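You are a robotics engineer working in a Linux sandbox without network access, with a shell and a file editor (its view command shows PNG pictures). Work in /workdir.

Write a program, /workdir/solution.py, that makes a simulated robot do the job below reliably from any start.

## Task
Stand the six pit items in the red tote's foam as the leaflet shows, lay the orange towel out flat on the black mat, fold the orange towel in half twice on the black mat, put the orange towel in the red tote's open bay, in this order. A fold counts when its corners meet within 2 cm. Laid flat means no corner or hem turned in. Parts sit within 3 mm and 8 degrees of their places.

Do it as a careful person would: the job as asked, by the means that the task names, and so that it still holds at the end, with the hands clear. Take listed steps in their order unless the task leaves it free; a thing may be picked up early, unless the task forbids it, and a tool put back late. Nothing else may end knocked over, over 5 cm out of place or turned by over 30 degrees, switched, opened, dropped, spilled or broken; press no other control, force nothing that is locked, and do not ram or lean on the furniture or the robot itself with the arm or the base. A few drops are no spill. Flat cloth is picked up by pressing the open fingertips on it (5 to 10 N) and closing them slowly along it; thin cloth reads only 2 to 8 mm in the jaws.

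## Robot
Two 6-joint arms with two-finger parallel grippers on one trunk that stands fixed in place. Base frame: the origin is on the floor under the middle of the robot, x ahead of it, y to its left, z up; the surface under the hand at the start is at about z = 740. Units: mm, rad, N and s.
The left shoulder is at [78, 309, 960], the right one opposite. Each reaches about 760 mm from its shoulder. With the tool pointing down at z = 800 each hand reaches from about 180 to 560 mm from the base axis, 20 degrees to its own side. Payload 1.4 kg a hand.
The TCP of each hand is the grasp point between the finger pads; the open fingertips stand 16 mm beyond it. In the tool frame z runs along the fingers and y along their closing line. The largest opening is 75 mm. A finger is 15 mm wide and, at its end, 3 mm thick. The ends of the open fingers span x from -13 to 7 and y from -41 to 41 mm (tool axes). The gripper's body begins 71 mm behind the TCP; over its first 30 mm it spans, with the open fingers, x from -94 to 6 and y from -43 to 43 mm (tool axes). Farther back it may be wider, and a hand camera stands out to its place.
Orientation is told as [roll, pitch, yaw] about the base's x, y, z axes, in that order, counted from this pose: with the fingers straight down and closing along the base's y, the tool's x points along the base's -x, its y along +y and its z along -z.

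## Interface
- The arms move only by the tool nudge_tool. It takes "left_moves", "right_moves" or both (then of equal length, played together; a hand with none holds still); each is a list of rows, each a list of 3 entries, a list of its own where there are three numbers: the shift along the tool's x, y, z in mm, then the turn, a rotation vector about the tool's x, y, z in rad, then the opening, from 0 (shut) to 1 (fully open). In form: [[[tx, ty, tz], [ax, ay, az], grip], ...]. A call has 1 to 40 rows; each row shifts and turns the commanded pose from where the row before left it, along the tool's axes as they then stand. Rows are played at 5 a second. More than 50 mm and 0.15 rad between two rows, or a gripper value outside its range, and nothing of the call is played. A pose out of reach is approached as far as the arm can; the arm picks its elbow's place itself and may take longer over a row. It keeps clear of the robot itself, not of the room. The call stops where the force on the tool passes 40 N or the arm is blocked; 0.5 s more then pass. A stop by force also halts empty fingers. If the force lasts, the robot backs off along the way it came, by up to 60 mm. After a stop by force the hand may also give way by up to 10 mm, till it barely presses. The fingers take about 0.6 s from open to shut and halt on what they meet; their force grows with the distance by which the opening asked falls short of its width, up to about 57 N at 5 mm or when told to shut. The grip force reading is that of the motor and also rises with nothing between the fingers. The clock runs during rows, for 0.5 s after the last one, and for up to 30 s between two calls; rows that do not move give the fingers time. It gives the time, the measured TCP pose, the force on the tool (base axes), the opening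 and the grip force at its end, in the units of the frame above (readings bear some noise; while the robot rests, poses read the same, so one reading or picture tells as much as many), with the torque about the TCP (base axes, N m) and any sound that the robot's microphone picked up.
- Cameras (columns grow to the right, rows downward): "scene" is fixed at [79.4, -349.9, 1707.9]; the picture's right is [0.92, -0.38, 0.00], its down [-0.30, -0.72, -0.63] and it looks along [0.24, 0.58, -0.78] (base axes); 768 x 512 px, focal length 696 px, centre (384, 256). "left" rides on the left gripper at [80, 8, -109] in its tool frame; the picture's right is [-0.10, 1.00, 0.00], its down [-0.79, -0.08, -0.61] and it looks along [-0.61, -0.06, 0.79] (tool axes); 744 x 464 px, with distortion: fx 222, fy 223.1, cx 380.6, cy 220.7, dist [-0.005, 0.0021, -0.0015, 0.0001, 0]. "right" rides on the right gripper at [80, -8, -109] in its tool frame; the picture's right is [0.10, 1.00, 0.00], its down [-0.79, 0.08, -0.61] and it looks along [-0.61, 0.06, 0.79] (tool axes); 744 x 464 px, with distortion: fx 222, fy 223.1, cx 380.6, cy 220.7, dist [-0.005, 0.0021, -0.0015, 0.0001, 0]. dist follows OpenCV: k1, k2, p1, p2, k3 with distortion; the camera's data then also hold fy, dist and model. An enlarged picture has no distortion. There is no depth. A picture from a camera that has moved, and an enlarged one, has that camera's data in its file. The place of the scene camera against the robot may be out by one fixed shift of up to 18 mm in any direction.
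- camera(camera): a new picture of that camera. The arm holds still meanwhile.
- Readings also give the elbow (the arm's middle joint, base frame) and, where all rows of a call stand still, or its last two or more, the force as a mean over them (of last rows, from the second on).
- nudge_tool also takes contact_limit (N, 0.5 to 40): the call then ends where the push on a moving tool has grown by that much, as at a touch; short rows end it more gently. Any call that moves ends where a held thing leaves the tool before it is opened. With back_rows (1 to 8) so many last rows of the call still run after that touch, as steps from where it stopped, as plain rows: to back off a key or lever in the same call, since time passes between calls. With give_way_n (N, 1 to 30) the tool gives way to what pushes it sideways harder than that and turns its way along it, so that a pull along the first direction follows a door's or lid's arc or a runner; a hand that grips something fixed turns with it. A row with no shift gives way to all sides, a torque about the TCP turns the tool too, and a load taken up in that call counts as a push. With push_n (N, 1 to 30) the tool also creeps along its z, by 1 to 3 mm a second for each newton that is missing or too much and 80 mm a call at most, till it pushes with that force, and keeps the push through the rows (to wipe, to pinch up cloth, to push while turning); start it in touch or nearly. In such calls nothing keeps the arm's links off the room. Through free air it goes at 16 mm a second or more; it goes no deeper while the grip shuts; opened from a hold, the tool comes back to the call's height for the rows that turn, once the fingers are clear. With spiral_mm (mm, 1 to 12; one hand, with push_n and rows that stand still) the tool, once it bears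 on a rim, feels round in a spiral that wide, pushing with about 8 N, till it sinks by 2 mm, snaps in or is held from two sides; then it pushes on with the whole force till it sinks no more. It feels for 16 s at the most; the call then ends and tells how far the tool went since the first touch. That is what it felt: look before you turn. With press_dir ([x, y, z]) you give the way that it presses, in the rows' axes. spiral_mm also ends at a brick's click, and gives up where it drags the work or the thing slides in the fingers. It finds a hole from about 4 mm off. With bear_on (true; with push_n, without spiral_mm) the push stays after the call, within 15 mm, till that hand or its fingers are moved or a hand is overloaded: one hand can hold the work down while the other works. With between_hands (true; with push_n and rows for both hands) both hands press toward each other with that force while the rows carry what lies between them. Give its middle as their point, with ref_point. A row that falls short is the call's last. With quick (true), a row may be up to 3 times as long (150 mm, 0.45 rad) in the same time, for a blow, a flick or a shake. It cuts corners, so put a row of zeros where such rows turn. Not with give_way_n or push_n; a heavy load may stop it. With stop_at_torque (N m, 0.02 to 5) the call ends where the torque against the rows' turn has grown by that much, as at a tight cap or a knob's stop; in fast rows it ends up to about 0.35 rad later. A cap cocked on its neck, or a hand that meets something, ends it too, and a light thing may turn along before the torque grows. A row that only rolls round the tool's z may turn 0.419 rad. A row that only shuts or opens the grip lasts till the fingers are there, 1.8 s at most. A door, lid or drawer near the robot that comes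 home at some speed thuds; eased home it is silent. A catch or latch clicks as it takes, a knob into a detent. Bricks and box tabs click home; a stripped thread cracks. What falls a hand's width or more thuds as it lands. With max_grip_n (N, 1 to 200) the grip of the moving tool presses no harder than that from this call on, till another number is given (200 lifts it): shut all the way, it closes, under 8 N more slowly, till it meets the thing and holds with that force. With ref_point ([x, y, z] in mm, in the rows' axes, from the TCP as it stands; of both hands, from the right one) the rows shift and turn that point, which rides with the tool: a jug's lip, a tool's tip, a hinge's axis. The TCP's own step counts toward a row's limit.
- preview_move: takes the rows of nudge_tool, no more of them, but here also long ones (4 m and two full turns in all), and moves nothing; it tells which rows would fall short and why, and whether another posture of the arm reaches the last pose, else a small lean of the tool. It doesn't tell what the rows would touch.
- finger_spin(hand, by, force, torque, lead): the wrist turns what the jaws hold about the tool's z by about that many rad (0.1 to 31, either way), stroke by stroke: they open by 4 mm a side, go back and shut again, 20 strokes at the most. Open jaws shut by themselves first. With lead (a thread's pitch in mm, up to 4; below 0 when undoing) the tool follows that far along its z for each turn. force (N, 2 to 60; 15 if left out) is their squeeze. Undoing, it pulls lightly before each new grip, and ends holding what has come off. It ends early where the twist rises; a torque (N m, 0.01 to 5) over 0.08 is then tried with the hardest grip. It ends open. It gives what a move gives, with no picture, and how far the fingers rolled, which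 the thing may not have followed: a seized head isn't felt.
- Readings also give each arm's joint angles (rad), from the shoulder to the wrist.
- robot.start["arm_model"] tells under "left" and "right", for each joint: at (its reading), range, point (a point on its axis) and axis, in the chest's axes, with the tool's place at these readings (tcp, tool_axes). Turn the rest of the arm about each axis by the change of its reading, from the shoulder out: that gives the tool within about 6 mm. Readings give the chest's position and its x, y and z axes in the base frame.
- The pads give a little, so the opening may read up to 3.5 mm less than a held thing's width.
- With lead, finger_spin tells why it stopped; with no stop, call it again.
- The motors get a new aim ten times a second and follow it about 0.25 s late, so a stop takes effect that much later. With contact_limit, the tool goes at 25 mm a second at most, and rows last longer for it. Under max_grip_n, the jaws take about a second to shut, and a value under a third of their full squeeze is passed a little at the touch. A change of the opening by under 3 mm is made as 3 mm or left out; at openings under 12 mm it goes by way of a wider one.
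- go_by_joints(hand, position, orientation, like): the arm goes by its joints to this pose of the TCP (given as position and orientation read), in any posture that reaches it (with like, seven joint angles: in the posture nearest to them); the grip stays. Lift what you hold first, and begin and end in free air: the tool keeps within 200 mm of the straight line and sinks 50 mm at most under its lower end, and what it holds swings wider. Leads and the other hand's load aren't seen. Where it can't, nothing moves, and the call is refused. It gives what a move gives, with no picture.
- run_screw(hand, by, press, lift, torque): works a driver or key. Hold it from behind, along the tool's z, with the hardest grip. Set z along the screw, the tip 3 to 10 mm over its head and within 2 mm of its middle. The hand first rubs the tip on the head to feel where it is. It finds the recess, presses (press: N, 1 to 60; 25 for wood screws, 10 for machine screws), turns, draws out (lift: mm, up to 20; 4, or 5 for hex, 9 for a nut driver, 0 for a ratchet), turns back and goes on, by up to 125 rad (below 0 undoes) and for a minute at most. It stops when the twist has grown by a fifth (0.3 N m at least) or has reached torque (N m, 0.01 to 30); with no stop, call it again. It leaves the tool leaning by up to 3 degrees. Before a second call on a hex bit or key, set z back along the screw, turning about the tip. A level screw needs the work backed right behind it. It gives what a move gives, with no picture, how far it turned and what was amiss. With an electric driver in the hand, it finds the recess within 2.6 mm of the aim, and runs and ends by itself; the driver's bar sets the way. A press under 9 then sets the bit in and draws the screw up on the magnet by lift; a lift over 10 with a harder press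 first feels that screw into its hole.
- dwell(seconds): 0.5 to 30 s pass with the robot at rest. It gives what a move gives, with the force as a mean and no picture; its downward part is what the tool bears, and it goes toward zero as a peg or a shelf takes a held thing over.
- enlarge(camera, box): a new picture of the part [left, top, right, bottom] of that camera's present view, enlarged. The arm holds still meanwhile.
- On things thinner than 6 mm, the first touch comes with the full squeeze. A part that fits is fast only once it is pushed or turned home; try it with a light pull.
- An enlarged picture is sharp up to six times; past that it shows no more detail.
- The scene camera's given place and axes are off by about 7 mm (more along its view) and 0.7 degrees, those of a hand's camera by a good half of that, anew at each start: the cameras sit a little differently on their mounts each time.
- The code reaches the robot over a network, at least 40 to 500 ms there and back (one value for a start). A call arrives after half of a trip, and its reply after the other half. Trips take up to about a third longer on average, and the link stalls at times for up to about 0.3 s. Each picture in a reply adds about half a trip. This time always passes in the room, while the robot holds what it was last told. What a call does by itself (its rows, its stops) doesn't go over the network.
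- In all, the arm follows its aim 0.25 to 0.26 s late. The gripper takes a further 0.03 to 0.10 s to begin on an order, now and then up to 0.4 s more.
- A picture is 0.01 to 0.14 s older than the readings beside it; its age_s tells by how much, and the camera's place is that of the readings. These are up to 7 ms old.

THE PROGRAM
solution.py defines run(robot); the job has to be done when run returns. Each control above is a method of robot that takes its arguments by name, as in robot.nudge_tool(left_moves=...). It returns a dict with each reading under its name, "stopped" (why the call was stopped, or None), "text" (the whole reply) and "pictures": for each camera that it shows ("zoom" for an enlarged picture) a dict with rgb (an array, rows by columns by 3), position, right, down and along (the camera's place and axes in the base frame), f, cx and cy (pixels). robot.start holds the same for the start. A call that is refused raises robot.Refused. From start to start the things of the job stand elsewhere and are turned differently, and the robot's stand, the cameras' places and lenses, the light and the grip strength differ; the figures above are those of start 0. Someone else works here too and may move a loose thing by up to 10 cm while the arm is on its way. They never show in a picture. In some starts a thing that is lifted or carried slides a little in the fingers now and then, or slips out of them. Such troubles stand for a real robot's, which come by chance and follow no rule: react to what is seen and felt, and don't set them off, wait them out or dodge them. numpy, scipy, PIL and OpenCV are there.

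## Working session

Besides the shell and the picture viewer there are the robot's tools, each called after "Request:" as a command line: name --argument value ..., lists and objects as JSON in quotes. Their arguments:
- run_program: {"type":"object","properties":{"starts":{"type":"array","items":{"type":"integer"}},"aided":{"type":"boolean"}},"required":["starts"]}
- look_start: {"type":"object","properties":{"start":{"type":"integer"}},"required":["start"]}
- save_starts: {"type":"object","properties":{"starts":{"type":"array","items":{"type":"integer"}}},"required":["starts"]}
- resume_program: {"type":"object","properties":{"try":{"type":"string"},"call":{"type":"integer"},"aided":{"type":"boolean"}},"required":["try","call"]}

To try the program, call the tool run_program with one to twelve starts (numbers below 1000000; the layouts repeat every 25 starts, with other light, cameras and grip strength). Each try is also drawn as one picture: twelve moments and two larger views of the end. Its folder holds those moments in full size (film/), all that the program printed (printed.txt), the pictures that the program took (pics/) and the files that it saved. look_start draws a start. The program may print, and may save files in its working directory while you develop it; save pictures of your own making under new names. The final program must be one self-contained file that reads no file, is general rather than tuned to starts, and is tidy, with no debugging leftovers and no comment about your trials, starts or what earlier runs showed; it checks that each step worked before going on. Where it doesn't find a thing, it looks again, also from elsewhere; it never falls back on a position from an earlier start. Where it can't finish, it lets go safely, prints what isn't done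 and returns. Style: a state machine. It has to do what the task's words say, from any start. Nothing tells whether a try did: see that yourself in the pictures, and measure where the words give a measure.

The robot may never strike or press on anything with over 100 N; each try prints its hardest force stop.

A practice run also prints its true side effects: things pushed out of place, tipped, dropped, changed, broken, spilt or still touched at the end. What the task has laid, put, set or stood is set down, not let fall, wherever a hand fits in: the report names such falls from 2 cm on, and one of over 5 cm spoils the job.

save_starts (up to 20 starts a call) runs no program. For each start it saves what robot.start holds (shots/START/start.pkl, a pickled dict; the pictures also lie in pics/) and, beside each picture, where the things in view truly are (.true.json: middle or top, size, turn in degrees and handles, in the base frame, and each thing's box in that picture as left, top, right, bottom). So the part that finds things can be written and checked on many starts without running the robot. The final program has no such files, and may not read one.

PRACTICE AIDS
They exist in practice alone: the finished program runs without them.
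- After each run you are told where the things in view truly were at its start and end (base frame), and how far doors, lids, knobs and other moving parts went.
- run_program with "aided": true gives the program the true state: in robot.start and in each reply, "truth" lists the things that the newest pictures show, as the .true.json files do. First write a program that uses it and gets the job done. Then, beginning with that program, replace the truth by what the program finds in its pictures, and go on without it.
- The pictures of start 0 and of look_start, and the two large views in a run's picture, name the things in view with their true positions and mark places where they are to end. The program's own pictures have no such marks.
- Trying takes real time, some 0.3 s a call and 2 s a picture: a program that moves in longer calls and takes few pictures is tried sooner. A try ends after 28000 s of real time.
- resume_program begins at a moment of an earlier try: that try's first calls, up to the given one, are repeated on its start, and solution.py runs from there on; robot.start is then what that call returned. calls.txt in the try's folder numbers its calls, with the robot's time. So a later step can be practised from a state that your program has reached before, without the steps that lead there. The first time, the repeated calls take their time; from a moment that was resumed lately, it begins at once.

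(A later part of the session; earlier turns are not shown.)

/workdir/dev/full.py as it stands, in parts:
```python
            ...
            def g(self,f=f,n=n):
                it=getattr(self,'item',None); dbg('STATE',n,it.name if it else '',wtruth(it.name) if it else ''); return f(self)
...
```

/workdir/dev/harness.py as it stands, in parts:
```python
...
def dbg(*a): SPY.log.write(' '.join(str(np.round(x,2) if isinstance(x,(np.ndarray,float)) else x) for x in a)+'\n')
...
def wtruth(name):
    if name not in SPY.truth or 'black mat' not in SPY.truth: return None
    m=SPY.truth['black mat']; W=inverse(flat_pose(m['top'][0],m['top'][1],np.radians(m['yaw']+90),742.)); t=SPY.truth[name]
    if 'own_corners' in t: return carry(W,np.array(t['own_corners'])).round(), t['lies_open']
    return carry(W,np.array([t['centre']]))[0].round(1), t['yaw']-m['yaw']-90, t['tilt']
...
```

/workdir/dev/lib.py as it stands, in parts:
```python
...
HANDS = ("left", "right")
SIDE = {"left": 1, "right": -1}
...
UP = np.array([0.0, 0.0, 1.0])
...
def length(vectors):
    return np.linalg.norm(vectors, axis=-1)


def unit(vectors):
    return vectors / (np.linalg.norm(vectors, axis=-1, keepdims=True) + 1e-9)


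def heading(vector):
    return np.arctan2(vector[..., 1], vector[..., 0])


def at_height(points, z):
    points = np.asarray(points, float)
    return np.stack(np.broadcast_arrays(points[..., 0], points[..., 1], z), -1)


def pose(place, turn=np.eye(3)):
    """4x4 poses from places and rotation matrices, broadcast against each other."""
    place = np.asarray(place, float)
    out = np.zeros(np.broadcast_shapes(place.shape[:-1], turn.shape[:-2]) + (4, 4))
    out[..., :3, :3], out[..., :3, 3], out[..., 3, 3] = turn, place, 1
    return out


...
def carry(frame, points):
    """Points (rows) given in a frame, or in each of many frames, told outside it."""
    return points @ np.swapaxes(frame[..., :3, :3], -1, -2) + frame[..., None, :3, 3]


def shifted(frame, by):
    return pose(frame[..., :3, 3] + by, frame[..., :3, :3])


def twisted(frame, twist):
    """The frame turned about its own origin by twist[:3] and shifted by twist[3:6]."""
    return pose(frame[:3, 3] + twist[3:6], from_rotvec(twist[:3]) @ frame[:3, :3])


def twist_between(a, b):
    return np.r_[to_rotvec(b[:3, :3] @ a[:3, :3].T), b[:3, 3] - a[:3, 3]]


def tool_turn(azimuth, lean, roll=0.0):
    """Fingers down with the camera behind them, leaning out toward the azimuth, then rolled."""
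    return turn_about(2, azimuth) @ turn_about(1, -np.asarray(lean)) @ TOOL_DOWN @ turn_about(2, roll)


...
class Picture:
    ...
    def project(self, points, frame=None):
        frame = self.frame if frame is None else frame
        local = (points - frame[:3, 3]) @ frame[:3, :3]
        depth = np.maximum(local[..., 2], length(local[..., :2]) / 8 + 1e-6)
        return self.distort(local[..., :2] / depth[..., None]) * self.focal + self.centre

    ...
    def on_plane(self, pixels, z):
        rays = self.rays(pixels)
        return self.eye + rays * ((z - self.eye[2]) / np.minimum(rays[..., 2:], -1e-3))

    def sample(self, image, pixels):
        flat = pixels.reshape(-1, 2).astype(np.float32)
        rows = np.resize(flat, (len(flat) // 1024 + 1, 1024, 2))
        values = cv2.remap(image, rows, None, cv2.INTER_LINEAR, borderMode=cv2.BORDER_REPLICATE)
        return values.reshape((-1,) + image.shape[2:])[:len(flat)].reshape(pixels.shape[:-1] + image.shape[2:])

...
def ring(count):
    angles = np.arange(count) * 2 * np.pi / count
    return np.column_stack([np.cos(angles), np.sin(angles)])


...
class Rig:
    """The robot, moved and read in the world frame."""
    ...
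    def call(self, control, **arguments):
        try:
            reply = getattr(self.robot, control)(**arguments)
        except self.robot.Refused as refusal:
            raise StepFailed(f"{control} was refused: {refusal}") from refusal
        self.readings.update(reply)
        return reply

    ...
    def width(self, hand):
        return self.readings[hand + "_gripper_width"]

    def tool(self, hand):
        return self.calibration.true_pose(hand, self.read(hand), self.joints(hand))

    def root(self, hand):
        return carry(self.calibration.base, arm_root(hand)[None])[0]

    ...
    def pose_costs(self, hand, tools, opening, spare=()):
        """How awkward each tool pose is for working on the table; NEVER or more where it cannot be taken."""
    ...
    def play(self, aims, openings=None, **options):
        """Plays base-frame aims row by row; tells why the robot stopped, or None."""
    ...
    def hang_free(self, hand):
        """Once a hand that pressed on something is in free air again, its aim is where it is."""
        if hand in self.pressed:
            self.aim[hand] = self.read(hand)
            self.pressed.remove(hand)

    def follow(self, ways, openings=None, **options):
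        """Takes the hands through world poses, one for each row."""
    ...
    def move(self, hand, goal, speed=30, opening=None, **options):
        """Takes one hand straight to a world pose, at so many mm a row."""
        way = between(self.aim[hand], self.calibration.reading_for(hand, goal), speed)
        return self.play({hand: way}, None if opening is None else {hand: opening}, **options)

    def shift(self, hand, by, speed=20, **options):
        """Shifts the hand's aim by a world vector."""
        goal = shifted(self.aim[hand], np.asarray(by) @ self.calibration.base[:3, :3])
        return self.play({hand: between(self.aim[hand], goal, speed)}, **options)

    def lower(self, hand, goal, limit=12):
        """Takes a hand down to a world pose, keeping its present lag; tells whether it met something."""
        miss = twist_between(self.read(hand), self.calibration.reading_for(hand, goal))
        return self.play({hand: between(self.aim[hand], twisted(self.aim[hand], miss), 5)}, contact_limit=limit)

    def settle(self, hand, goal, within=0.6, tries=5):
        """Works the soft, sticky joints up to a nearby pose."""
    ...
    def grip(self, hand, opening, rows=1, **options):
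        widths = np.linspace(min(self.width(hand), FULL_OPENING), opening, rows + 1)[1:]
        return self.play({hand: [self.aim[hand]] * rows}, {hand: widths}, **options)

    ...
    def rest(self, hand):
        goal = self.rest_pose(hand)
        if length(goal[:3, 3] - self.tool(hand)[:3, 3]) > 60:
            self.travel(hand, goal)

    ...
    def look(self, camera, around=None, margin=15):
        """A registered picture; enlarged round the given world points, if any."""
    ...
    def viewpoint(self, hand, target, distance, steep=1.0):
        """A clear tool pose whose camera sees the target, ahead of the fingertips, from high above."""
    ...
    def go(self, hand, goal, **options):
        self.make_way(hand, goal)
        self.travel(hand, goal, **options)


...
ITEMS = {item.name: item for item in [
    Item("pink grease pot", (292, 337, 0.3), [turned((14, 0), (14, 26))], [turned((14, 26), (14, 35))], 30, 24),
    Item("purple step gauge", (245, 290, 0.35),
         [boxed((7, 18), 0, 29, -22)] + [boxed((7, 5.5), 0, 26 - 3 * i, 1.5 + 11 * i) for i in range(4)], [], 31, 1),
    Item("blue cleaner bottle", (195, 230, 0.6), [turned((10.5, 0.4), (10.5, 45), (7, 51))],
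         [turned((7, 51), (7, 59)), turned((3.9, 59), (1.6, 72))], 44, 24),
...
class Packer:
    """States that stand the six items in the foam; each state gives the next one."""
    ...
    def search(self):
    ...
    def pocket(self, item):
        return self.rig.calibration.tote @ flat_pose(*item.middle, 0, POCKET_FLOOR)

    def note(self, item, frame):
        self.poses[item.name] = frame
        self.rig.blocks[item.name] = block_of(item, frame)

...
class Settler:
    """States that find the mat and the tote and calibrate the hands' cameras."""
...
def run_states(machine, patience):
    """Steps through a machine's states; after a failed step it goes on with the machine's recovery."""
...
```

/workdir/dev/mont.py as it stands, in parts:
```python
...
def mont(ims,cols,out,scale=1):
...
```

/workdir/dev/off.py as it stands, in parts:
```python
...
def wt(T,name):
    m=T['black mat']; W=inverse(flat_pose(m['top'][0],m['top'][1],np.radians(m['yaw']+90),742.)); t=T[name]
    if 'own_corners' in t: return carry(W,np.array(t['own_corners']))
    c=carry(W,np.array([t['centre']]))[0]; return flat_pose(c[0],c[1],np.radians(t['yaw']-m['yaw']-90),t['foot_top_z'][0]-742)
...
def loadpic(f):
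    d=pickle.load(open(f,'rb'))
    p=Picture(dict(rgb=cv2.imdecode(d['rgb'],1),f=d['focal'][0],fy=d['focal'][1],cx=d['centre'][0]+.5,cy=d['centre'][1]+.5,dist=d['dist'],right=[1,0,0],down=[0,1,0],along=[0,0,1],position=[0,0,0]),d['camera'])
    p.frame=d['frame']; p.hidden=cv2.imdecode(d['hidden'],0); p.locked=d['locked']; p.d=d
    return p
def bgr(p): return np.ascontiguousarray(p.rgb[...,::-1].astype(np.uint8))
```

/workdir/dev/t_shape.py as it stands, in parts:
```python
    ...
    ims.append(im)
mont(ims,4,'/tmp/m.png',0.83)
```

```bash
cd /workdir && grep -n -B14 -A22 "Setback: the right arm fell short (stopped in row 6" runs/014_start20/log.txt | grep -v "camera camera\|fix right" | cut -c1-190; grep -n -B6 -A45 "Setback: the clear wheel tube is not seated" runs/014_start20/log.txt | grep -v "camera camera\|fix right" | cut -c1-190; grep -n -B8 -A3 "stopped in row 8" runs/014_start20/log.txt | cut -c1-190
```

```text
103-  [51] enlarge camera=right box=[268, 139, 504, 286] t=None real=2.7  ['3.15 times; it has an f, cx and cy of its own']
105-     find purple step gauge 0.91 [-120.39  -77.49   14.47] [-0.  0.  1.] (array([-119.5,  -77.1,   14. ]), -87.0, 0)
106-STATE pick purple step gauge (array([-119.5,  -77.1,   14. ]), -87.0, 0)
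107-  [52] nudge_tool rx1 p[348.7, -245.1, 808.9] F[-2.5, -1.2, 0.4] w30.0 g0.0  t=72.0 real=3.7  
108-  [53] nudge_tool rx3 p[347.1, -240.8, 802.5] F[-2.0, -0.9, 1.3] w30.0 g0.1  t=73.3 real=1.2  
109-  [54] nudge_tool rx7 p[346.5, -238.2, 772.2] F[-1.2, -1.4, 1.3] w30.0 g0.1 contact_limit=12 t=75.3 real=1.6  
110-  [55] nudge_tool rx3 p[346.3, -237.5, 770.7] F[-2.4, -0.4, 0.8] w13.9 g9.9 max_grip_n=35 t=77.9 real=3.2  
111-  [56] nudge_tool rx1 p[346.3, -237.4, 770.7] F[-1.6, -0.1, 0.2] w13.9 g29.7  t=78.9 real=1.6  
112-  [57] nudge_tool rx3 p[343.5, -238.6, 786.5] F[0.0, -0.8, -2.4] w13.9 g30.2  t=80.2 real=2.2  
113-STATE carry_over purple step gauge (array([-121.6,  -80.6,   29. ]), -87.0, 1)
114-  [58] nudge_tool rx23 p[336.9, -287.0, 832.7] F[0.2, -0.2, 0.6] w0.4 g0.1  t=83.3 real=4.0 stopped in row 6 (right hand): the held thing left the tool; the commanded pose is now the mea
115:Setback: the right arm fell short (stopped in row 6 (right hand): the held thing left the tool; the commanded pose is now the measured one).
116-STATE recover purple step gauge (array([-128.7,  -97.6,    7. ]), -84.0, 90)
117-  [59] nudge_tool rx2 p[336.9, -286.9, 832.7] F[0.0, 0.2, 0.5] w16.0 g0.0  t=84.4 real=1.0  
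118-  [60] nudge_tool rx2 p[334.5, -287.6, 852.2] F[-0.4, -0.5, -1.3] w16.0 g0.0  t=85.5 real=0.7  
119-STATE choose purple step gauge (array([-128.7,  -97.6,    7. ]), -84.0, 90)
120-STATE search purple step gauge (array([-128.7,  -97.6,    7. ]), -84.0, 90)
121-  [61] nudge_tool rx5 p[429.1, -326.8, 925.1] F[-4.5, -0.9, -1.4] w75.0 g0.1  t=87.2 real=1.0  
124-  [63] enlarge camera=right box=[148, 0, 601, 282] t=None real=1.7  ['1.64 times; it has an f, cx and cy of its own']
126-     find purple step gauge 0.77 [-129.24  -97.55    6.87] [1. 0. 0.] (array([-128.7,  -97.6,    7. ]), -84.0, 90)
127-  [64] enlarge camera=right box=[373, 47, 584, 178] t=None real=4.7  ['3.52 times; it has an f, cx and cy of its own']
129-     find purple step gauge 0.93 [-129.26  -98.52    6.84] [1. 0. 0.] (array([-128.7,  -97.6,    7. ]), -84.0, 90)
130-STATE choose purple step gauge (array([-128.7,  -97.6,    7. ]), -84.0, 90)
131-Setback: no grasp takes the purple step gauge to its pocket.
132-STATE recover purple step gauge (array([-128.7,  -97.6,    7. ]), -84.0, 90)
133-STATE choose purple step gauge (array([-128.7,  -97.6,    7. ]), -84.0, 90)
134-Setback: no grasp takes the purple step gauge to its pocket.
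135-STATE recover purple step gauge (array([-128.7,  -97.6,    7. ]), -84.0, 90)
136-STATE choose purple step gauge (array([-128.7,  -97.6,    7. ]), -84.0, 90)
137-Setback: no grasp takes the purple step gauge to its pocket.
393-  [189] nudge_tool rx6 p[146.3, -462.2, 854.5] F[1.0, 0.0, -1.2] w55.9 g0.0  t=297.1 real=1.2  
396-  [191] enlarge camera=right box=[296, 118, 469, 226] t=None real=1.4  ['4.30 times; it has an f, cx and cy of its own']
398-     check_seat clear wheel tube 6 0.11 [ 0.13 -0.26  0.01] [-0.2  -0.03 -0.35] mid [-100.91 -378.06   35.65] tilt 0.3 (array([-101.8, -376.2,   36. ]), 103.0, 0)
399:Setback: the clear wheel tube is not seated.
400-STATE recover clear wheel tube (array([-101.8, -376.2,   36. ]), 103.0, 0)
401-STATE choose clear wheel tube (array([-101.8, -376.2,   36. ]), 103.0, 0)
402-STATE search clear wheel tube (array([-101.8, -376.2,   36. ]), 103.0, 0)
403-  [192] nudge_tool rx11 p[248.2, -549.3, 918.9] F[-3.4, 2.0, -0.6] w74.8 g0.0  t=301.0 real=2.0  
406-  [194] enlarge camera=right box=[142, 0, 606, 289] t=None real=2.0  ['1.60 times; it has an f, cx and cy of its own']
408-     find clear wheel tube 0.47 [-100.51 -376.69   48.  ] [0. 0. 1.] (array([-101.8, -376.2,   36. ]), 103.0, 0)
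409-  [195] enlarge camera=right box=[338, 0, 518, 112] t=None real=4.4  ['4.13 times; it has an f, cx and cy of its own']
411-     find clear wheel tube 0.34 [ -98.55 -377.09   47.95] [-0.  0.  1.] (array([-101.8, -376.2,   36. ]), 103.0, 0)
412-  [196] nudge_tool rx6 p[280.7, -339.9, 910.7] F[4.3, -1.3, -0.2] w74.8 g0.0  t=308.9 real=4.0  
415-  [198] enlarge camera=right box=[138, 0, 623, 302] t=None real=2.3  ['1.53 times; it has an f, cx and cy of its own']
417-     find clear wheel tube 0.42 [-103.5  -369.09   47.99] [ 0. -0.  1.] (array([-101.8, -376.2,   36. ]), 103.0, 0)
418-  [199] enlarge camera=right box=[153, 0, 330, 110] t=None real=3.9  ['4.20 times; it has an f, cx and cy of its own']
420-     find clear wheel tube 0.38 [-122.95 -304.59   24.01] [-0.  0.  1.] (array([-101.8, -376.2,   36. ]), 103.0, 0)
421-  [200] nudge_tool rx7 p[420.8, -510.9, 924.3] F[1.9, -1.2, 0.6] w74.8 g0.1  t=317.4 real=2.3  
424-  [202] enlarge camera=right box=[158, 0, 593, 271] t=None real=1.4  ['1.70 times; it has an f, cx and cy of its own']
426-     find clear wheel tube 0.38 [ 176.99 -377.15   23.97] [0. 0. 1.] (array([-101.8, -376.2,   36. ]), 103.0, 0)
427-  [203] enlarge camera=right box=[165, 90, 311, 181] t=None real=3.5  ['5.07 times; it has an f, cx and cy of its own']
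429-     find clear wheel tube 0.26 [ 185.74 -375.81   23.99] [-0. -0.  1.] (array([-101.8, -376.2,   36. ]), 103.0, 0)
430-  [204] nudge_tool rx9 p[429.3, -327.1, 913.1] F[6.6, 0.5, 0.9] w74.8 g0.0  t=324.7 real=2.5  
433-  [206] enlarge camera=right box=[141, 0, 607, 290] t=None real=1.8  ['1.59 times; it has an f, cx and cy of its own']
435-     find clear wheel tube 0.45 [-174.24  178.16   15.96] [-1. -0.  0.] (array([-101.8, -376.2,   36. ]), 103.0, 0)
436-  [207] enlarge camera=right box=[458, 245, 595, 331] t=None real=3.3  ['5.34 times; it has an f, cx and cy of its own']
438-     find clear wheel tube 0.23 [-176.15  178.72   15.98] [-1. -0. -0.] (array([-101.8, -376.2,   36. ]), 103.0, 0)
439-  [208] nudge_tool rx6 p[531.1, -176.9, 912.8] F[-9.1, -2.1, -2.3] w74.8 g0.0  t=331.8 real=1.8  
442-  [210] enlarge camera=right box=[180, 0, 589, 254] t=None real=1.3  ['1.81 times; it has an f, cx and cy of its own']
444-     find clear wheel tube 0.3 [-166.39   80.13   24.01] [0. 0. 1.] (array([-101.8, -376.2,   36. ]), 103.0, 0)
193-  [81] camera camera=right t=None real=1.5  
194-     fix right 173 0.85 d [ 0.2 -0.   0. ] [ 0.1 -0.3  0.4] sd [0.3 0.4 0.3] tote [  18.79 -365.58   -0.  ]
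195-  [82] enlarge camera=right box=[291, 147, 468, 258] t=None real=1.7  ['4.18 times; it has an f, cx and cy of its own']
196-     fix right 45 0.73 d [-0. -0. -0.] [0.1 0.  0. ] sd [0.3 0.4 0.3] tote [  18.79 -365.56   -0.  ]
197-     refit blue cleaner bottle 22 0.47 [-1.15  1.15  0.03] [-0.57 -0.53  0.25] mid [-100.84 -323.64   68.17] tilt 0.93 (array([ -99. , -322.4,   68. ]), 54.0, 0)
198-     refit blue cleaner bottle 23 0.48 [-1.55  1.61  0.04] [-0.63 -0.58  0.01] mid [-100.9  -323.69   67.93] tilt 1.53 (array([ -99. , -322.4,   68. ]), 54.0, 0)
199-     refit blue cleaner bottle 24 0.5 [ 0.03 -0.    0.01] [-0.01  0.01  0.01] mid [-100.91 -323.69   67.94] tilt 1.51 (array([ -99. , -322.4,   68. ]), 54.0, 0)
200-  [83] nudge_tool rx2 p[190.9, -426.1, 810.3] F[0.1, 0.3, 1.9] w19.7 g31.3  t=133.9 real=1.6  
201:  [84] nudge_tool rx8 p[190.6, -426.1, 796.8] F[-0.3, 0.0, 0.2] w19.7 g31.1 contact_limit=8 t=136.2 real=3.6 stopped in row 8 (right hand): the force on the tool changed by as much as wa
202-STATE release blue cleaner bottle (array([-100.4, -322.4,   48. ]), 54.0, 0)
203-  [85] nudge_tool rx3 p[190.7, -426.4, 796.7] F[0.2, 0.4, 0.3] w45.4 g0.0  t=137.5 real=1.4  
204-  [86] nudge_tool rx8 p[188.8, -424.4, 880.7] F[-0.3, 0.6, -1.3] w45.4 g0.2  t=139.8 real=2.2  
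--
275-  [124] nudge_tool rx1 p[367.5, -384.2, 817.2] F[-0.8, 0.5, -0.5] w47.9 g0.1  t=194.4 real=2.4  
276-  [125] nudge_tool rx3 p[370.2, -379.9, 811.7] F[-0.3, -0.3, 1.4] w47.9 g0.0  t=195.7 real=1.2  
277-  [126] nudge_tool rx2 p[365.3, -378.9, 805.4] F[0.4, -0.3, 0.1] w47.9 g0.1  t=196.7 real=0.9  
278-  [127] nudge_tool rx7 p[366.0, -378.3, 772.8] F[-3.8, 0.7, 0.9] w47.9 g0.1 contact_limit=12 t=198.8 real=2.2  
279-  [128] nudge_tool rx3 p[366.0, -377.2, 772.8] F[-0.2, -1.0, 1.9] w31.9 g5.1 max_grip_n=35 t=200.2 real=1.7  
280-  [129] nudge_tool rx1 p[365.8, -377.5, 772.8] F[-2.2, 1.3, 1.6] w31.5 g33.1  t=201.1 real=1.3  
281-  [130] nudge_tool rx3 p[360.9, -377.0, 790.1] F[-0.2, 0.9, -3.5] w31.5 g33.5  t=202.4 real=2.1  
282-STATE carry_over green battery tin (array([ -12.7, -173.9,   34. ]), -76.0, 1)
283:  [131] nudge_tool rx31 p[376.1, -421.6, 809.7] F[-1.4, 0.2, -1.3] w0.0 g15.3  t=205.7 real=3.3 stopped in row 8 (right hand): the held thing left the tool; the commanded pose is now the
284:Setback: the right arm fell short (stopped in row 8 (right hand): the held thing left the tool; the commanded pose is now the measured one).
285-STATE recover green battery tin (array([  29. , -178.9,   17. ]), -113.0, 0)
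286-  [132] nudge_tool rx2 p[376.3, -421.3, 809.4] F[-0.3, 0.2, 0.1] w16.0 g0.0  t=207.0 real=0.9  
287-  [133] nudge_tool rx3 p[373.3, -420.1, 850.5] F[0.0, -0.4, -1.7] w16.0 g0.1  t=208.2 real=0.9  
--
334-     refit green battery tin 44 0.94 [ 1.06 -0.08 -0.  ] [ 0.28 -0.03  0.2 ] mid [-102.01 -443.78   47.32] tilt 0.94 (array([-101.1, -441.9,   48. ]), 90.0, 2)
335-     refit green battery tin 44 0.92 [ 1.26 -0.06  0.01] [ 0.28 -0.06  0.21] mid [-102.01 -443.8    47.33] tilt 1.13 (array([-101.1, -441.9,   48. ]), 90.0, 2)
336-     refit green battery tin 43 0.91 [ 0.05 -0.07  0.04] [0.02 0.   0.02] mid [-101.99 -443.8    47.35] tilt 1.18 (array([-101.1, -441.9,   48. ]), 90.0, 2)
337-  [157] nudge_tool rx2 p[97.0, -517.4, 803.1] F[-0.6, 0.2, 0.7] w31.5 g33.4  t=245.5 real=1.1  
338-  [158] nudge_tool rx2 p[97.7, -515.4, 800.7] F[-1.9, -0.3, -1.2] w31.5 g33.4  t=246.6 real=0.9  
339-  [159] nudge_tool rx2 p[97.8, -514.0, 800.0] F[-1.5, -0.9, -1.6] w31.5 g33.0  t=247.7 real=0.9  
340-  [160] nudge_tool rx2 p[97.8, -513.9, 799.9] F[-1.1, -0.8, 0.0] w31.5 g33.6  t=248.7 real=0.9  
341-  [161] nudge_tool rx2 p[97.2, -512.3, 798.8] F[-0.9, -2.4, -1.4] w31.5 g33.5  t=249.8 real=0.9  
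342:  [162] nudge_tool rx8 p[97.1, -514.4, 786.1] F[0.1, -0.2, 0.2] w31.5 g33.5 contact_limit=8 t=252.2 real=2.3 stopped in row 8 (right hand): the force on the tool changed by as much as wa
343-STATE release green battery tin (array([-100.4, -442.6,   29. ]), 89.0, 1)
344-  [163] nudge_tool rx3 p[96.9, -513.1, 786.2] F[0.3, -1.3, -0.1] w56.5 g0.1  t=254.0 real=1.7  
345-  [164] nudge_tool rx5 p[97.0, -509.1, 831.3] F[0.7, -0.2, -1.9] w56.5 g0.1  t=255.7 real=1.4  
```

View /workdir/runs/014_start20/film.png

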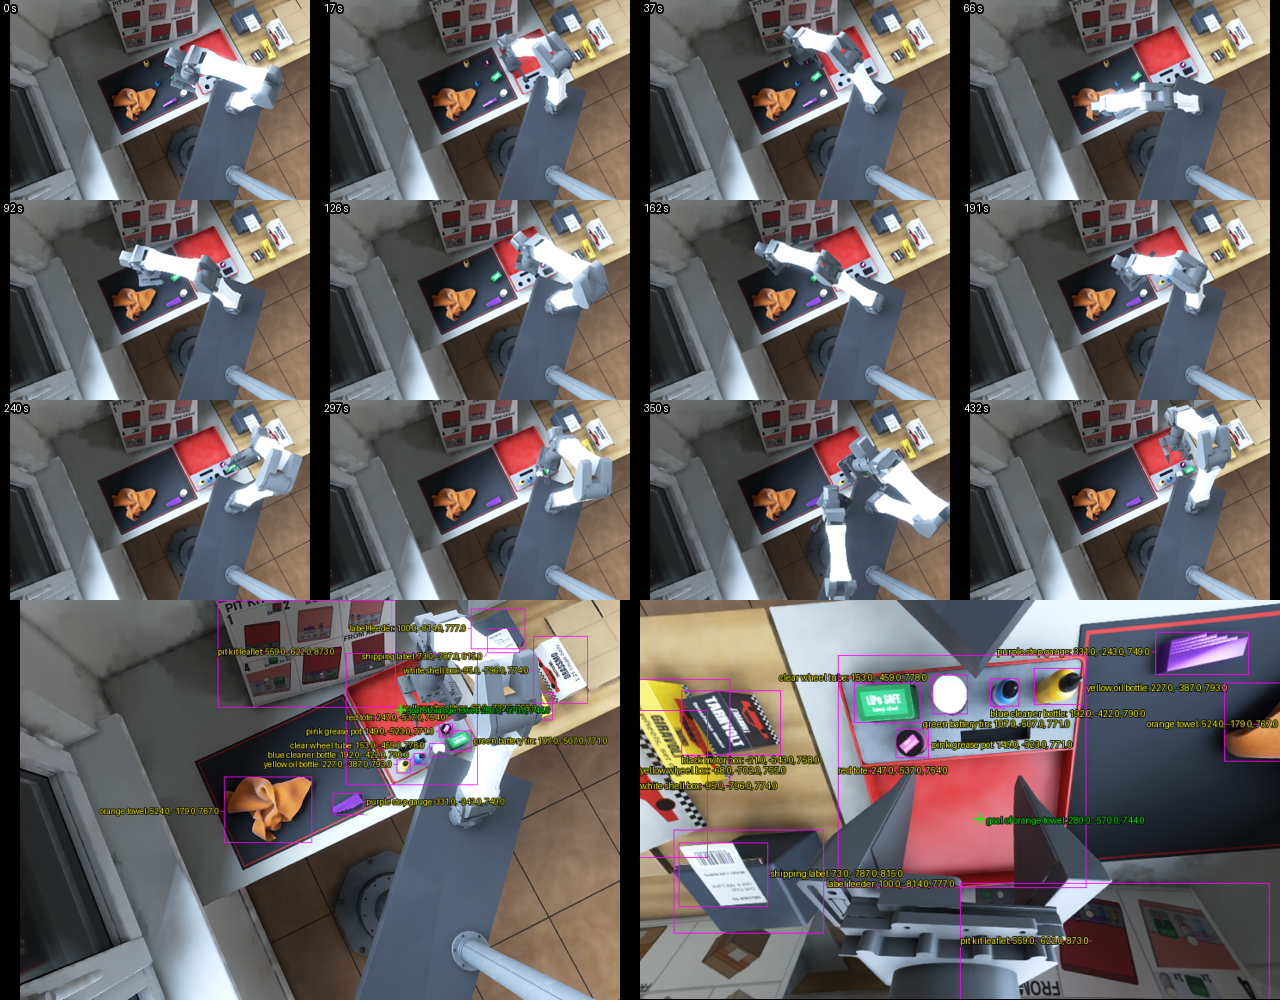

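```bash
cd /workdir
ls dev; ls runs | tr '\n' ' '; cat dev/mont.py; sed -n 1,60p dev/e3.py 2>/dev/null | head -60
```

```text
__pycache__
base.py
build.py
bundle0.py
e1.py
e2.py
e3.py
e4.py
e_.py
ed.py
errm.py
fing.py
full.py
geo0.py
harness.py
kin0.py
lib.py
mont.py
off.py
plot.py
room.py
summ.py
t1.py
t_coarse.py
t_col.py
t_find.py
t_item.py
t_plan.py
t_shape.py
t_shape2.py
trk.pkl
trk0.py
trk2.pkl
002_start1 004_start1 005_start1 005_start26 006_start1 007_start1 008_start1 008_start2 008_start26 009_start6 010_start1 010_start4 011_start4 011_start6 012_start4 012_start6 013_start4 013_start6 014_start12 014_start13 014_start2 014_start20 import pickle,numpy as np,cv2,sys
def mont(ims,cols,out,scale=1):
    h,w=ims[0].shape[:2]
    rows=(len(ims)+cols-1)//cols
    M=np.zeros((rows*h,cols*w,3),np.uint8)
    for i,im in enumerate(ims):
        if im.shape[:2]!=(h,w): im=cv2.resize(im,(w,h))
        M[i//cols*h:(i//cols+1)*h,i%cols*w:(i%cols+1)*w]=im
    if scale!=1: M=cv2.resize(M,None,fx=scale,fy=scale,interpolation=cv2.INTER_AREA)
    cv2.imwrite(out,M)
if __name__=='__main__':
    out=sys.argv[1]; cols=int(sys.argv[2]); sc=float(sys.argv[3])
    ims=[]
    for f in sys.argv[4:]:
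        im=cv2.imread(f); cv2.putText(im,'/'.join(f.split('/')[-3:]),(5,25),0,0.8,(0,255,255),2); ims.append(im)
    mont(ims,cols,out,sc)
@harness
def run(robot):
    rig=Rig(robot)
    pics=[Picture(robot.start['pictures'][c],c) for c in('scene','left','right')]
    rig.calibrate(pics)
    c=wtruth('orange towel')[0].mean(0); rig.blocks['towel']=Block(flat_pose(c[0],c[1],0),(70,),80)
    P=Packer(rig)
    for h in HANDS:
        rig.calibration.see_fingers(rig.look(h,carry(rig.tool(h),np.vstack([finger_points(75,s)[:24] for s in(1,-1)]))),rig.width(h))
        pics.append(rig.look(h,at_height(outline(MAT_HALF,100)[0],0.),5))
    P.survey(pics)
    for it in ITEMS.values():
        for k in range(6):
          try:
            t=time.time(); tr=P.plan(it,0.); T=tr.start@tr.grasp
            dbg('PLAN',it.name,tr.hand,'lean',np.degrees(np.arcsin(-T[2,0])),'w',tr.width,tr.into_pocket,tr.end[:3,3],time.time()-t)
            ok=P.hover(it,tr); dbg('  seen',P.poses[it.name][:3,3],wtruth(it.name))
            if not ok: continue
            P.pick(it,tr); P.carry_over(it,tr)
            (P.insert if tr.into_pocket else P.set_down)(it,tr); P.release(it,tr)
            if tr.into_pocket: rig.filled.add(it.name)
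            rig.look(tr.hand); dbg('DONE',it.name,wtruth(it.name),P.pocket(it)[:3,3]+[0,0,it.height/2],wtruth('red tote'))
            if tr.into_pocket: break
          except StepFailed as e:
            dbg('FAIL',e); rig.load=dict.fromkeys(HANDS); rig.look(tr.hand); dbg(wtruth(it.name)); break
```

```bash
cd /workdir && cat > dev/tw.py <<'E'
def prep(robot):
    rig=Rig(robot); rig.filled=set(ITEMS)
    run_states(Settler(rig),2)
    P=Packer(rig)
    for h in HANDS: rig.look(h)
    for it in ITEMS.values(): P.note(it,P.pocket(it))
    return rig
def tw(tag=''):
    c,o=wtruth('orange towel'); dbg('TOWEL',tag,c.astype(int).tolist(),o,'sides',length(c-np.roll(c,1,0)).round(),'diag',length(c[:2]-c[2:]).round()); return c
def film(rig,tag='',cam='scene'):
    p=rig.look(cam); return tw(tag)
def best_tool(rig,hand,point,closing=None,opening=30,tip=True,sym=True):
    """tool pose with fingertips' middle at point"""
    az=np.radians(np.arange(-180,180,10)) if closing is None else closing+np.pi/2+np.array([0,np.pi])
    az,lean=[g.ravel() for g in np.meshgrid(az,np.radians(np.arange(-20,56,5)))]
    T=pose(point,tool_turn(az,lean))@pose([0,0,-16])
    c=rig.pose_costs(hand,shifted(T,8*UP),opening); k=c.argmin(); dbg('tool',hand,np.degrees(az[k]),np.degrees(lean[k]),c[k]); return T[k]
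def pinch(rig,hand,T,opening=30,push=6):
    rig.go(hand,shifted(T,70*UP),opening=opening); rig.look(hand)
    rig.settle(hand,shifted(T,25*UP),within=3,tries=3)
    rig.lower(hand,shifted(T,-3*UP),limit=6)
    dbg('tip',carry(rig.tool(hand),np.array([[0,0,16.]]))[0])
    down=(-rig.tool(hand)[2,:3]).tolist()
    rig.play({hand:[rig.aim[hand]]*9},{hand:np.r_[opening,opening,np.linspace(opening,0,7)]},push_n=push,press_dir=down,max_grip_n=200)
    dbg('tip',carry(rig.tool(hand),np.array([[0,0,16.]]))[0],'width',rig.width(hand))
E
cat > dev/e5.py <<'E'
@harness
def run(robot):
    rig=prep(robot); c=film(rig,'start'); m=c.mean(0)
    rig.go('left',rig.viewpoint('left',m,300),opening=75); rig.look('left'); rig.look('left',m+at_height(ring(8)*130,0.))
    p=at_height(c[1]+12*unit(m-c[1]),0.)
    T=best_tool(rig,'left',p); pinch(rig,'left',T); rig.look('left')
    rig.shift('left',100*UP,speed=20); rig.hang_free('left'); film(rig,'100')
    az=heading(np.array([0,-50,0])-rig.root('left'))
    rig.move('left',pose([0,20,300],tool_turn(az,0.7)),speed=20); film(rig,'300')
    rig.move('left',pose([0,-50,480],tool_turn(az,1.3)),speed=20); rig.call('dwell',seconds=2); c=film(rig,'480')
    az2=heading(np.array([0,-50,0])-rig.root('right'))
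    rig.move('left',pose([60,150,400],tool_turn(0,1.1)),speed=20); film(rig,'touch')
    rig.move('left',pose([-10,0,200],tool_turn(az,0.5)),speed=15); film(rig,'half')
    rig.move('left',pose([-100,-200,40],tool_turn(az,0.2)),speed=15); film(rig,'down')
    rig.grip('left',40,rows=2); rig.shift('left',100*UP); c=film(rig,'free'); m=c.mean(0)
    rig.go('left',rig.viewpoint('left',m,350),opening=75); rig.look('left'); rig.look('left',m+at_height(ring(8)*230,0.))
E
python3 dev/build.py dev/tw.py dev/e5.py
```

```text
(no output)
```

Request:
resume_program --try "014_start2" --call 234 --aided true

```text
start 2: the program ran to its end; ended at 527 s after 39 calls; force stops 0; side effects: none; picture: runs/015_start2/film.png
truly, at the start (base frame, mm): yellow oil bottle middle [331.0, 49.0, 781.0], turned -98.0 degrees; blue cleaner bottle middle [533.0, 77.0, 778.0], turned 140.0 degrees; clear wheel tube middle [435.0, 94.0, 766.0], turned -50.0 degrees; green battery tin middle [536.0, 157.0, 759.0], turned -40.0 degrees; purple step gauge middle [372.0, 60.0, 756.0], turned -88.0 degrees; pink grease pot middle [284.0, -58.0, 759.0], turned 54.0 degrees; orange towel middle [460.0, 268.0, 768.0], its own corners [[373.0, 310.0, 745.0], [477.0, 198.0, 745.0], [396.0, 250.0, 769.0], [551.0, 367.0, 746.0]], 22% lying open; black mat top [435.0, 160.0, 742.0], turned -90.0 degrees; red tote's open bay top [471.0, -230.0, 744.0], turned -90.0 degrees; red tote middle [425.0, -230.0, 754.0], turned -90.0 degrees
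truly, at the end (base frame, mm): yellow oil bottle middle [303.0, -137.0, 793.0], turned -127.0 degrees; blue cleaner bottle middle [303.0, -187.0, 790.0], turned 108.0 degrees; clear wheel tube middle [302.0, -241.0, 778.0], turned -66.0 degrees; green battery tin middle [303.0, -307.0, 771.0], turned 90.0 degrees; purple step gauge middle [345.0, -194.0, 768.0], turned -90.0 degrees; pink grease pot middle [344.0, -288.0, 771.0], turned 54.0 degrees; orange towel middle [383.0, 100.0, 755.0], its own corners [[478.0, 267.0, 747.0], [396.0, 28.0, 745.0], [287.0, 22.0, 745.0], [505.0, 235.0, 747.0]], 38% lying open; black mat top [435.0, 160.0, 742.0], turned -90.0 degrees; red tote's open bay top [469.0, -229.0, 744.0], turned -90.0 degrees; black motor box middle [340.0, -470.0, 758.0], turned 7.0 degrees; yellow wheel box middle [348.0, -545.0, 755.0], turned -4.0 degrees; red tote middle [423.0, -229.0, 754.0], turned -90.0 degrees; shipping label middle [508.0, -505.0, 815.0], turned -90.0 degrees; white shell box middle [395.0, -630.0, 774.0], turned 0.0 degrees; label feeder middle [546.0, -505.0, 777.0], turned -90.0 degrees
real 174 s
```

```bash
cd /workdir && cat > dev/show.py <<'E'
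import sys,glob,re
from off import *
def show(run,pat='',cols=3,scale=0.6,marks=True):
    ims=[]
    for f in sorted(glob.glob(f'/workdir/runs/{run}*/p*.pkl')):
        if not re.search(pat,f.split('/')[-1]): continue
        p=loadpic(f); im=bgr(p)
        if marks and 'orange towel' in p.d['truth'] and 'black mat' in p.d['truth']:
            for i,u in enumerate(p.project(wt(p.d['truth'],'orange towel'))):
                cv2.circle(im,np.int32(u).tolist(),4,(0,255,0),1); cv2.putText(im,str(i),np.int32(u+[5,-5]).tolist(),0,0.6,(0,255,0),1)
        cv2.putText(im,f.split('/')[-1][:-4],(5,22),0,0.7,(0,255,255),2); ims.append(im)
    mont(ims,cols,'/tmp/m.png',scale); print(len(ims))
if __name__=='__main__':
    a=sys.argv; show(a[1],a[2] if len(a)>2 else '',int(a[3]) if len(a)>3 else 3,float(a[4]) if len(a)>4 else 0.6)
E
grep -v "camera=\|fix " runs/015_start2/log.txt | cut -c1-200; cd dev; python3 show.py 015 'p01[0-9]|p02|p03' 3 0.62
```

```text
TOWEL start [[-62, 150, 3], [42, 38, 3], [-39, 90, 27], [116, 207, 4]] 0.22 sides [187. 153.  99. 196.] diag [ 69. 184.]
  [9] nudge_tool lx8 p[451.4, 278.4, 935.9] F[-5.1, 1.5, -1.4] w75.0 g0.1  t=461.3 real=3.9  
tool left -10.0 0.0 0.0
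  [12] nudge_tool lx4 p[474.9, 207.5, 834.1] F[-7.2, 1.2, 0.8] w30.1 g0.1  t=465.4 real=2.0  
  [14] nudge_tool lx6 p[481.7, 207.0, 790.4] F[0.2, -0.6, 2.3] w30.1 g0.1  t=468.5 real=5.4  
  [15] nudge_tool lx2 p[481.0, 206.7, 783.4] F[3.6, -0.5, 4.9] w30.1 g0.1  t=469.9 real=3.3  
  [16] nudge_tool lx2 p[479.2, 207.1, 783.3] F[1.0, -0.4, 5.5] w29.9 g0.0  t=471.3 real=4.0  
  [17] nudge_tool lx6 p[484.0, 206.6, 786.8] F[0.8, -0.4, 2.3] w30.1 g0.0 contact_limit=6 t=473.7 real=8.4 stopped in row 6 (left hand): the force on the tool changed by as much as was asked; the comm
tip [46.54 48.96 29.82]
  [18] nudge_tool lx9 p[488.7, 204.0, 770.9] F[0.0, 0.1, 8.4] w6.2 g24.0 push_n=6 press_dir=[0.03991552198410994, -0.003912288589025758, 0.9991953988598692] max_grip_n=200 t=483.2 real=30.4  
tip [51.54 46.27 13.89] width 6.2
  [20] nudge_tool lx5 p[480.2, 205.6, 837.7] F[-3.3, 0.5, -1.3] w6.2 g24.3  t=486.1 real=7.0  
TOWEL 100 [[-62, 149, 3], [24, 43, 3], [-22, 67, 87], [120, 204, 3]] 0.23 sides [190. 136.  99. 214.] diag [124. 187.]
  [22] nudge_tool lx11 p[441.7, 182.0, 1045.0] F[2.6, -0.5, 0.5] w6.2 g24.2  t=490.2 real=8.0  
TOWEL 300 [[-67, -7, 18], [13, -17, 109], [-61, 53, 268], [95, 102, 5]] 0.14 sides [196. 122. 189. 310.] diag [257. 178.]
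  [24] nudge_tool lx10 p[440.2, 109.3, 1217.6] F[3.1, -0.4, 2.0] w6.2 g23.7  t=494.2 real=7.8  
  [25] dwell seconds=2 t=497.3 real=4.7  
TOWEL 480 [[9, -71, 101], [48, -123, 295], [-37, -30, 408], [58, -85, 139]] 0.11 sides [ 64. 205. 169. 291.] diag [313. 161.]
  [27] nudge_tool lx12 p[496.2, 307.3, 1146.3] F[1.6, -1.2, 0.4] w5.1 g52.1  t=502.3 real=7.9  
TOWEL touch [[58, 131, 28], [117, 105, 216], [3, 145, 347], [111, 136, 64]] 0.11 sides [ 64. 199. 178. 303.] diag [324. 155.]
  [29] nudge_tool lx18 p[433.1, 162.3, 950.8] F[-0.4, 0.9, 1.3] w5.1 g51.8  t=507.9 real=9.3  
TOWEL half [[42, 119, 3], [-13, -38, 17], [-80, 23, 194], [86, 105, 3]] 0.19 sides [ 46. 167. 199. 266.] diag [246. 174.]
  [31] nudge_tool lx19 p[345.2, -38.4, 789.6] F[-2.3, 3.5, 1.5] w5.1 g52.2  t=513.7 real=10.4  
TOWEL down [[43, 107, 5], [-39, -132, 2], [-152, -170, 22], [70, 75, 5]] 0.37 sides [ 42. 253. 121. 331.] diag [339. 234.]
  [33] nudge_tool lx2 p[344.6, -39.8, 790.0] F[-2.3, 2.6, 0.7] w40.0 g0.0  t=516.4 real=4.5  
  [34] nudge_tool lx6 p[342.3, -37.3, 877.7] F[0.0, 0.2, -2.5] w40.0 g0.0  t=518.8 real=2.6  
TOWEL free [[43, 107, 5], [-39, -132, 3], [-148, -138, 3], [70, 75, 5]] 0.38 sides [ 42. 253. 109. 305.] diag [311. 234.]
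  [36] nudge_tool rx9 p[200.8, -380.0, 1003.4] F[0.1, -0.3, 1.5] w74.8 g0.1  t=522.6 real=1.7  
  [37] nudge_tool lx6 p[373.0, 151.1, 968.2] F[-1.8, 1.4, -1.5] w75.0 g0.1  t=524.9 real=1.1  
13
```

View /tmp/m.png

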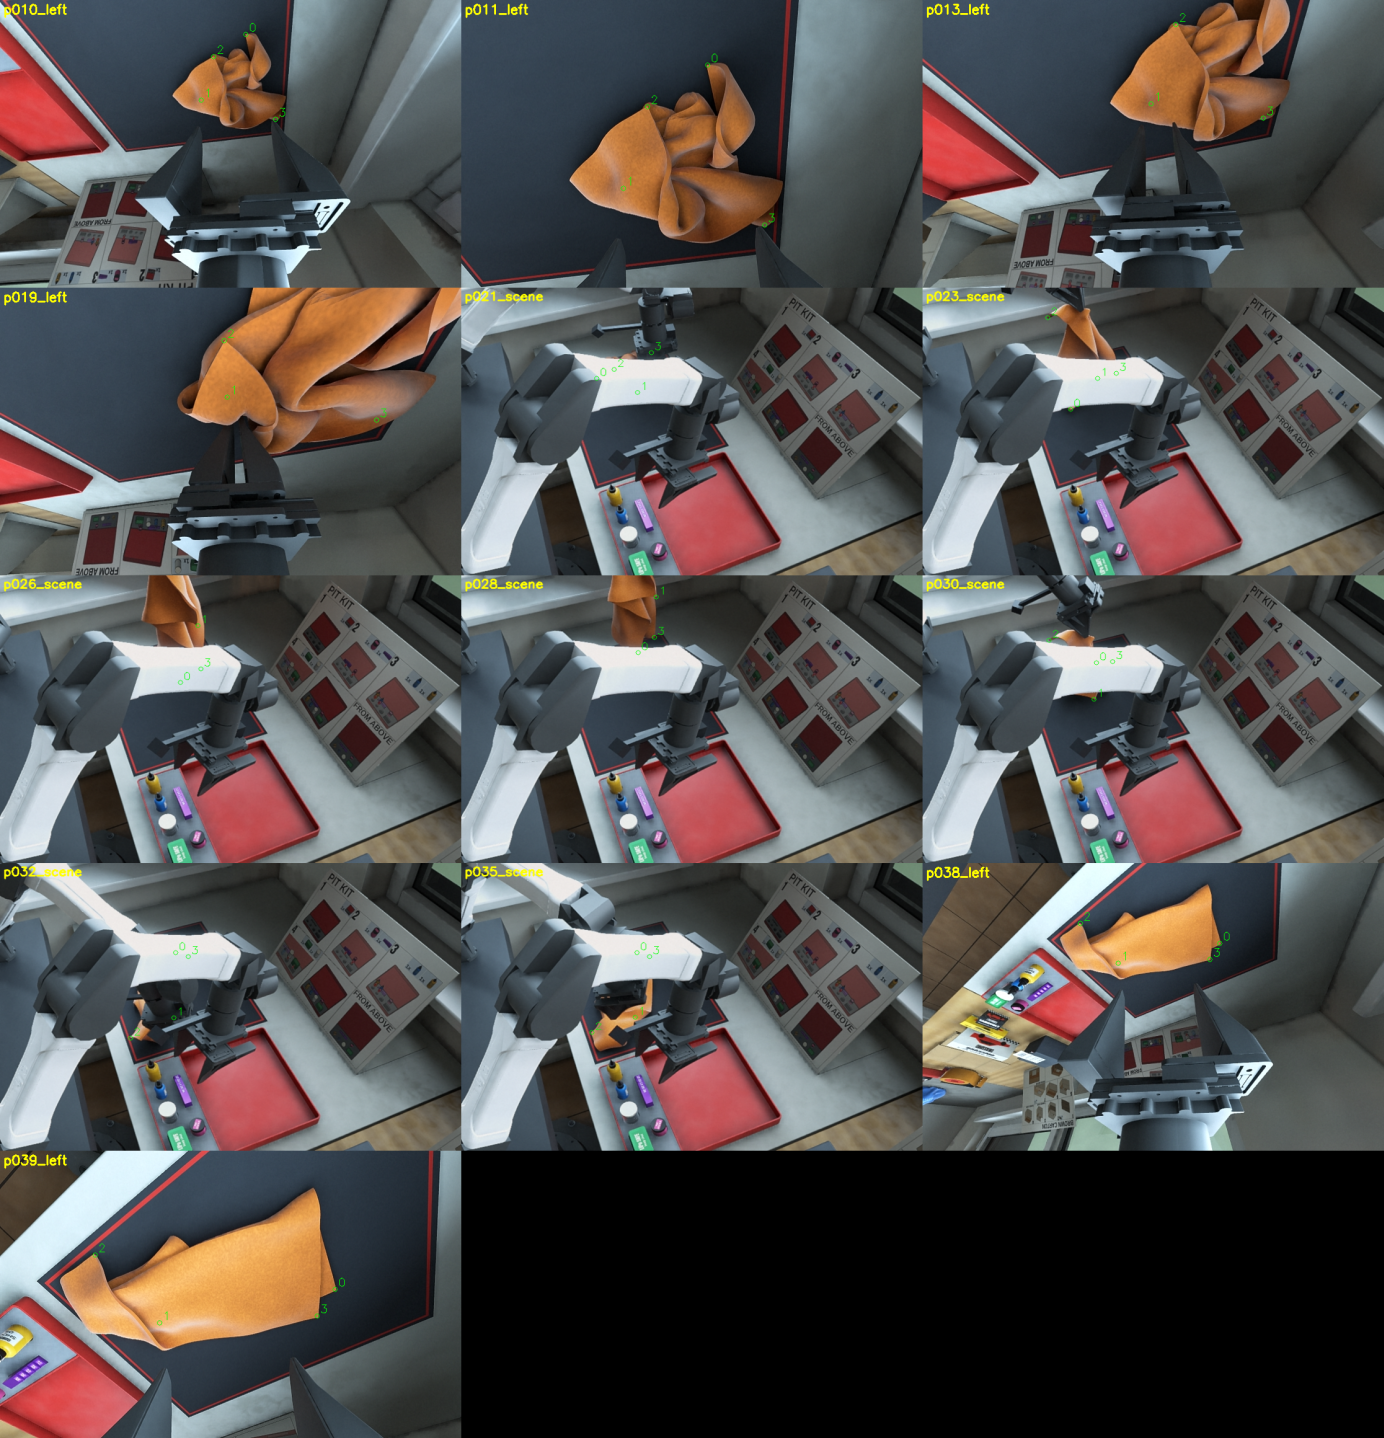

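```bash
cd /workdir/dev && cat > t1.py <<'E'
from off import *
p=loadpic('/workdir/runs/015_start2/p039_left.pkl')
g=np.stack(np.meshgrid(np.arange(200,-200,-.5),np.arange(230,-260,-.5),indexing='ij'),-1)
im=p.sample(p.rgb,p.project(at_height(g,5.)))[...,::-1].astype(np.uint8).copy()
cv2.imwrite('/tmp/a.png',im)
P=p.on_plane(np.array([[313/.62,(1188-1151)/.62]]),5)[0]; c=wt(p.d['truth'],'orange towel'); print(P,length(c[0]-P)+length(c[3]-P))
E
python3 t1.py; cat > e6.py <<'E'
@harness
def run(robot):
    rig=prep(robot); c=film(rig,'start'); m=c.mean(0)
    T=best_tool(rig,'left',at_height(c[3]+14*unit(np.array([-1,-.3,0])),0.)); pinch(rig,'left',T); rig.look('left')
    rig.shift('left',60*UP,speed=20); rig.hang_free('left'); film(rig,'100')
    T=best_tool(rig,'right',at_height(c[2]+14*unit(np.array([1,-.6,0])),0.)); 
    rig.make_way=lambda *a:None
    pinch(rig,'right',T); rig.look('right')
    rig.shift('right',60*UP,speed=20); rig.hang_free('right'); film(rig,'100')
    def both(x,y,z,half,lean,n):
        ways={}
        for h in HANDS:
            a=rig.tool(h); b=pose([x,y+SIDE[h]*half,z],tool_turn(0,lean)); t=twist_between(a,b)
            ways[h]=[twisted(a,t*(i+1)/n) for i in range(n)]
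        rig.follow(ways); dbg('apart',length((rig.tool('left')-rig.tool('right'))[:3,3]))
    both(0,-30,380,140,0.8,18); film(rig,'up')
    for half in (160,180,200,215):
        both(0,-30,380,half,0.8,3); film(rig,half)
        if abs(rig.readings['left_wrist_force'][1])>7: break
    rig.look('left'); rig.look('right')
    half-=15
    both(130,-30,330,half,0.9,8); film(rig,'far')
    both(100,-30,240,half,0.8,6); film(rig,'far')
    both(-130,-30,35,half,0.3,20); film(rig,'near')
    for h in HANDS: rig.grip(h,40,rows=2); rig.shift(h,100*UP)
    c=film(rig,'free'); m=c.mean(0)
    rig.rest('right'); rig.go('left',rig.viewpoint('left',m,350),opening=75); rig.look('left'); rig.look('left',m+at_height(ring(8)*260,0.))
E
cd ..; python3 dev/build.py dev/tw.py dev/e6.py
```

```text
[-77.95620233 110.37944524   5.        ] 273.1307935107586
```

View /tmp/a.png

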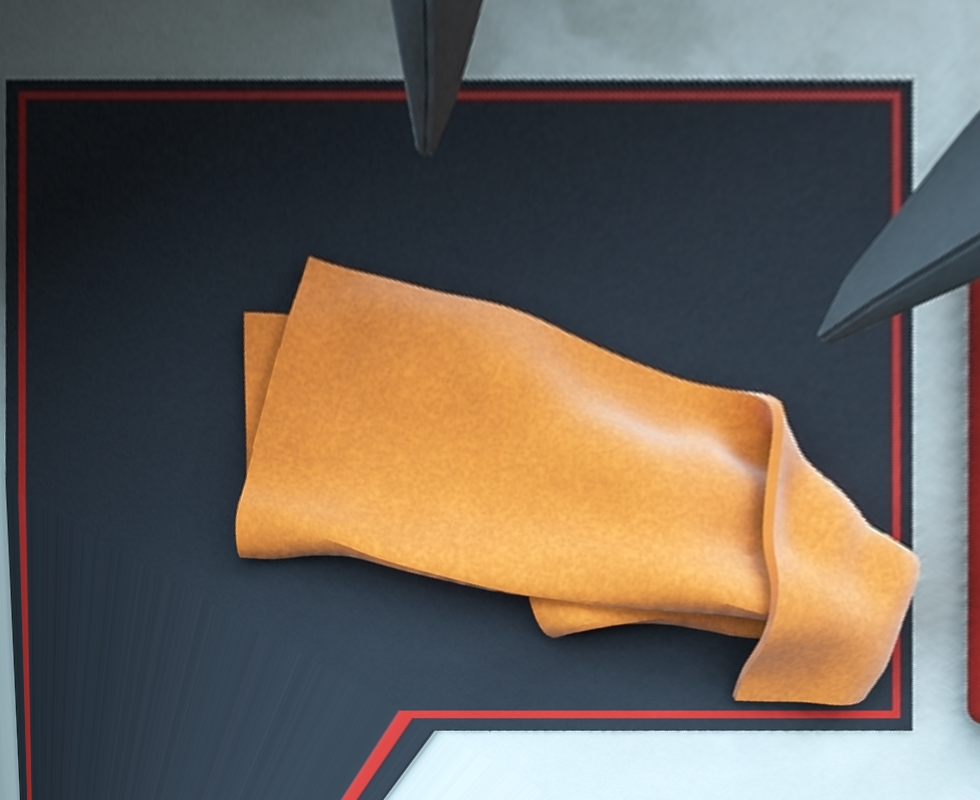

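```bash
cd /workdir && head -2 runs/015_start2/calls.txt | cut -c1-150; tail -2 runs/015_start2/calls.txt | cut -c1-150
```

```text
1 0.4 s camera
2 1.2 s camera
272 525.4 s camera
273 526.3 s enlarge
```

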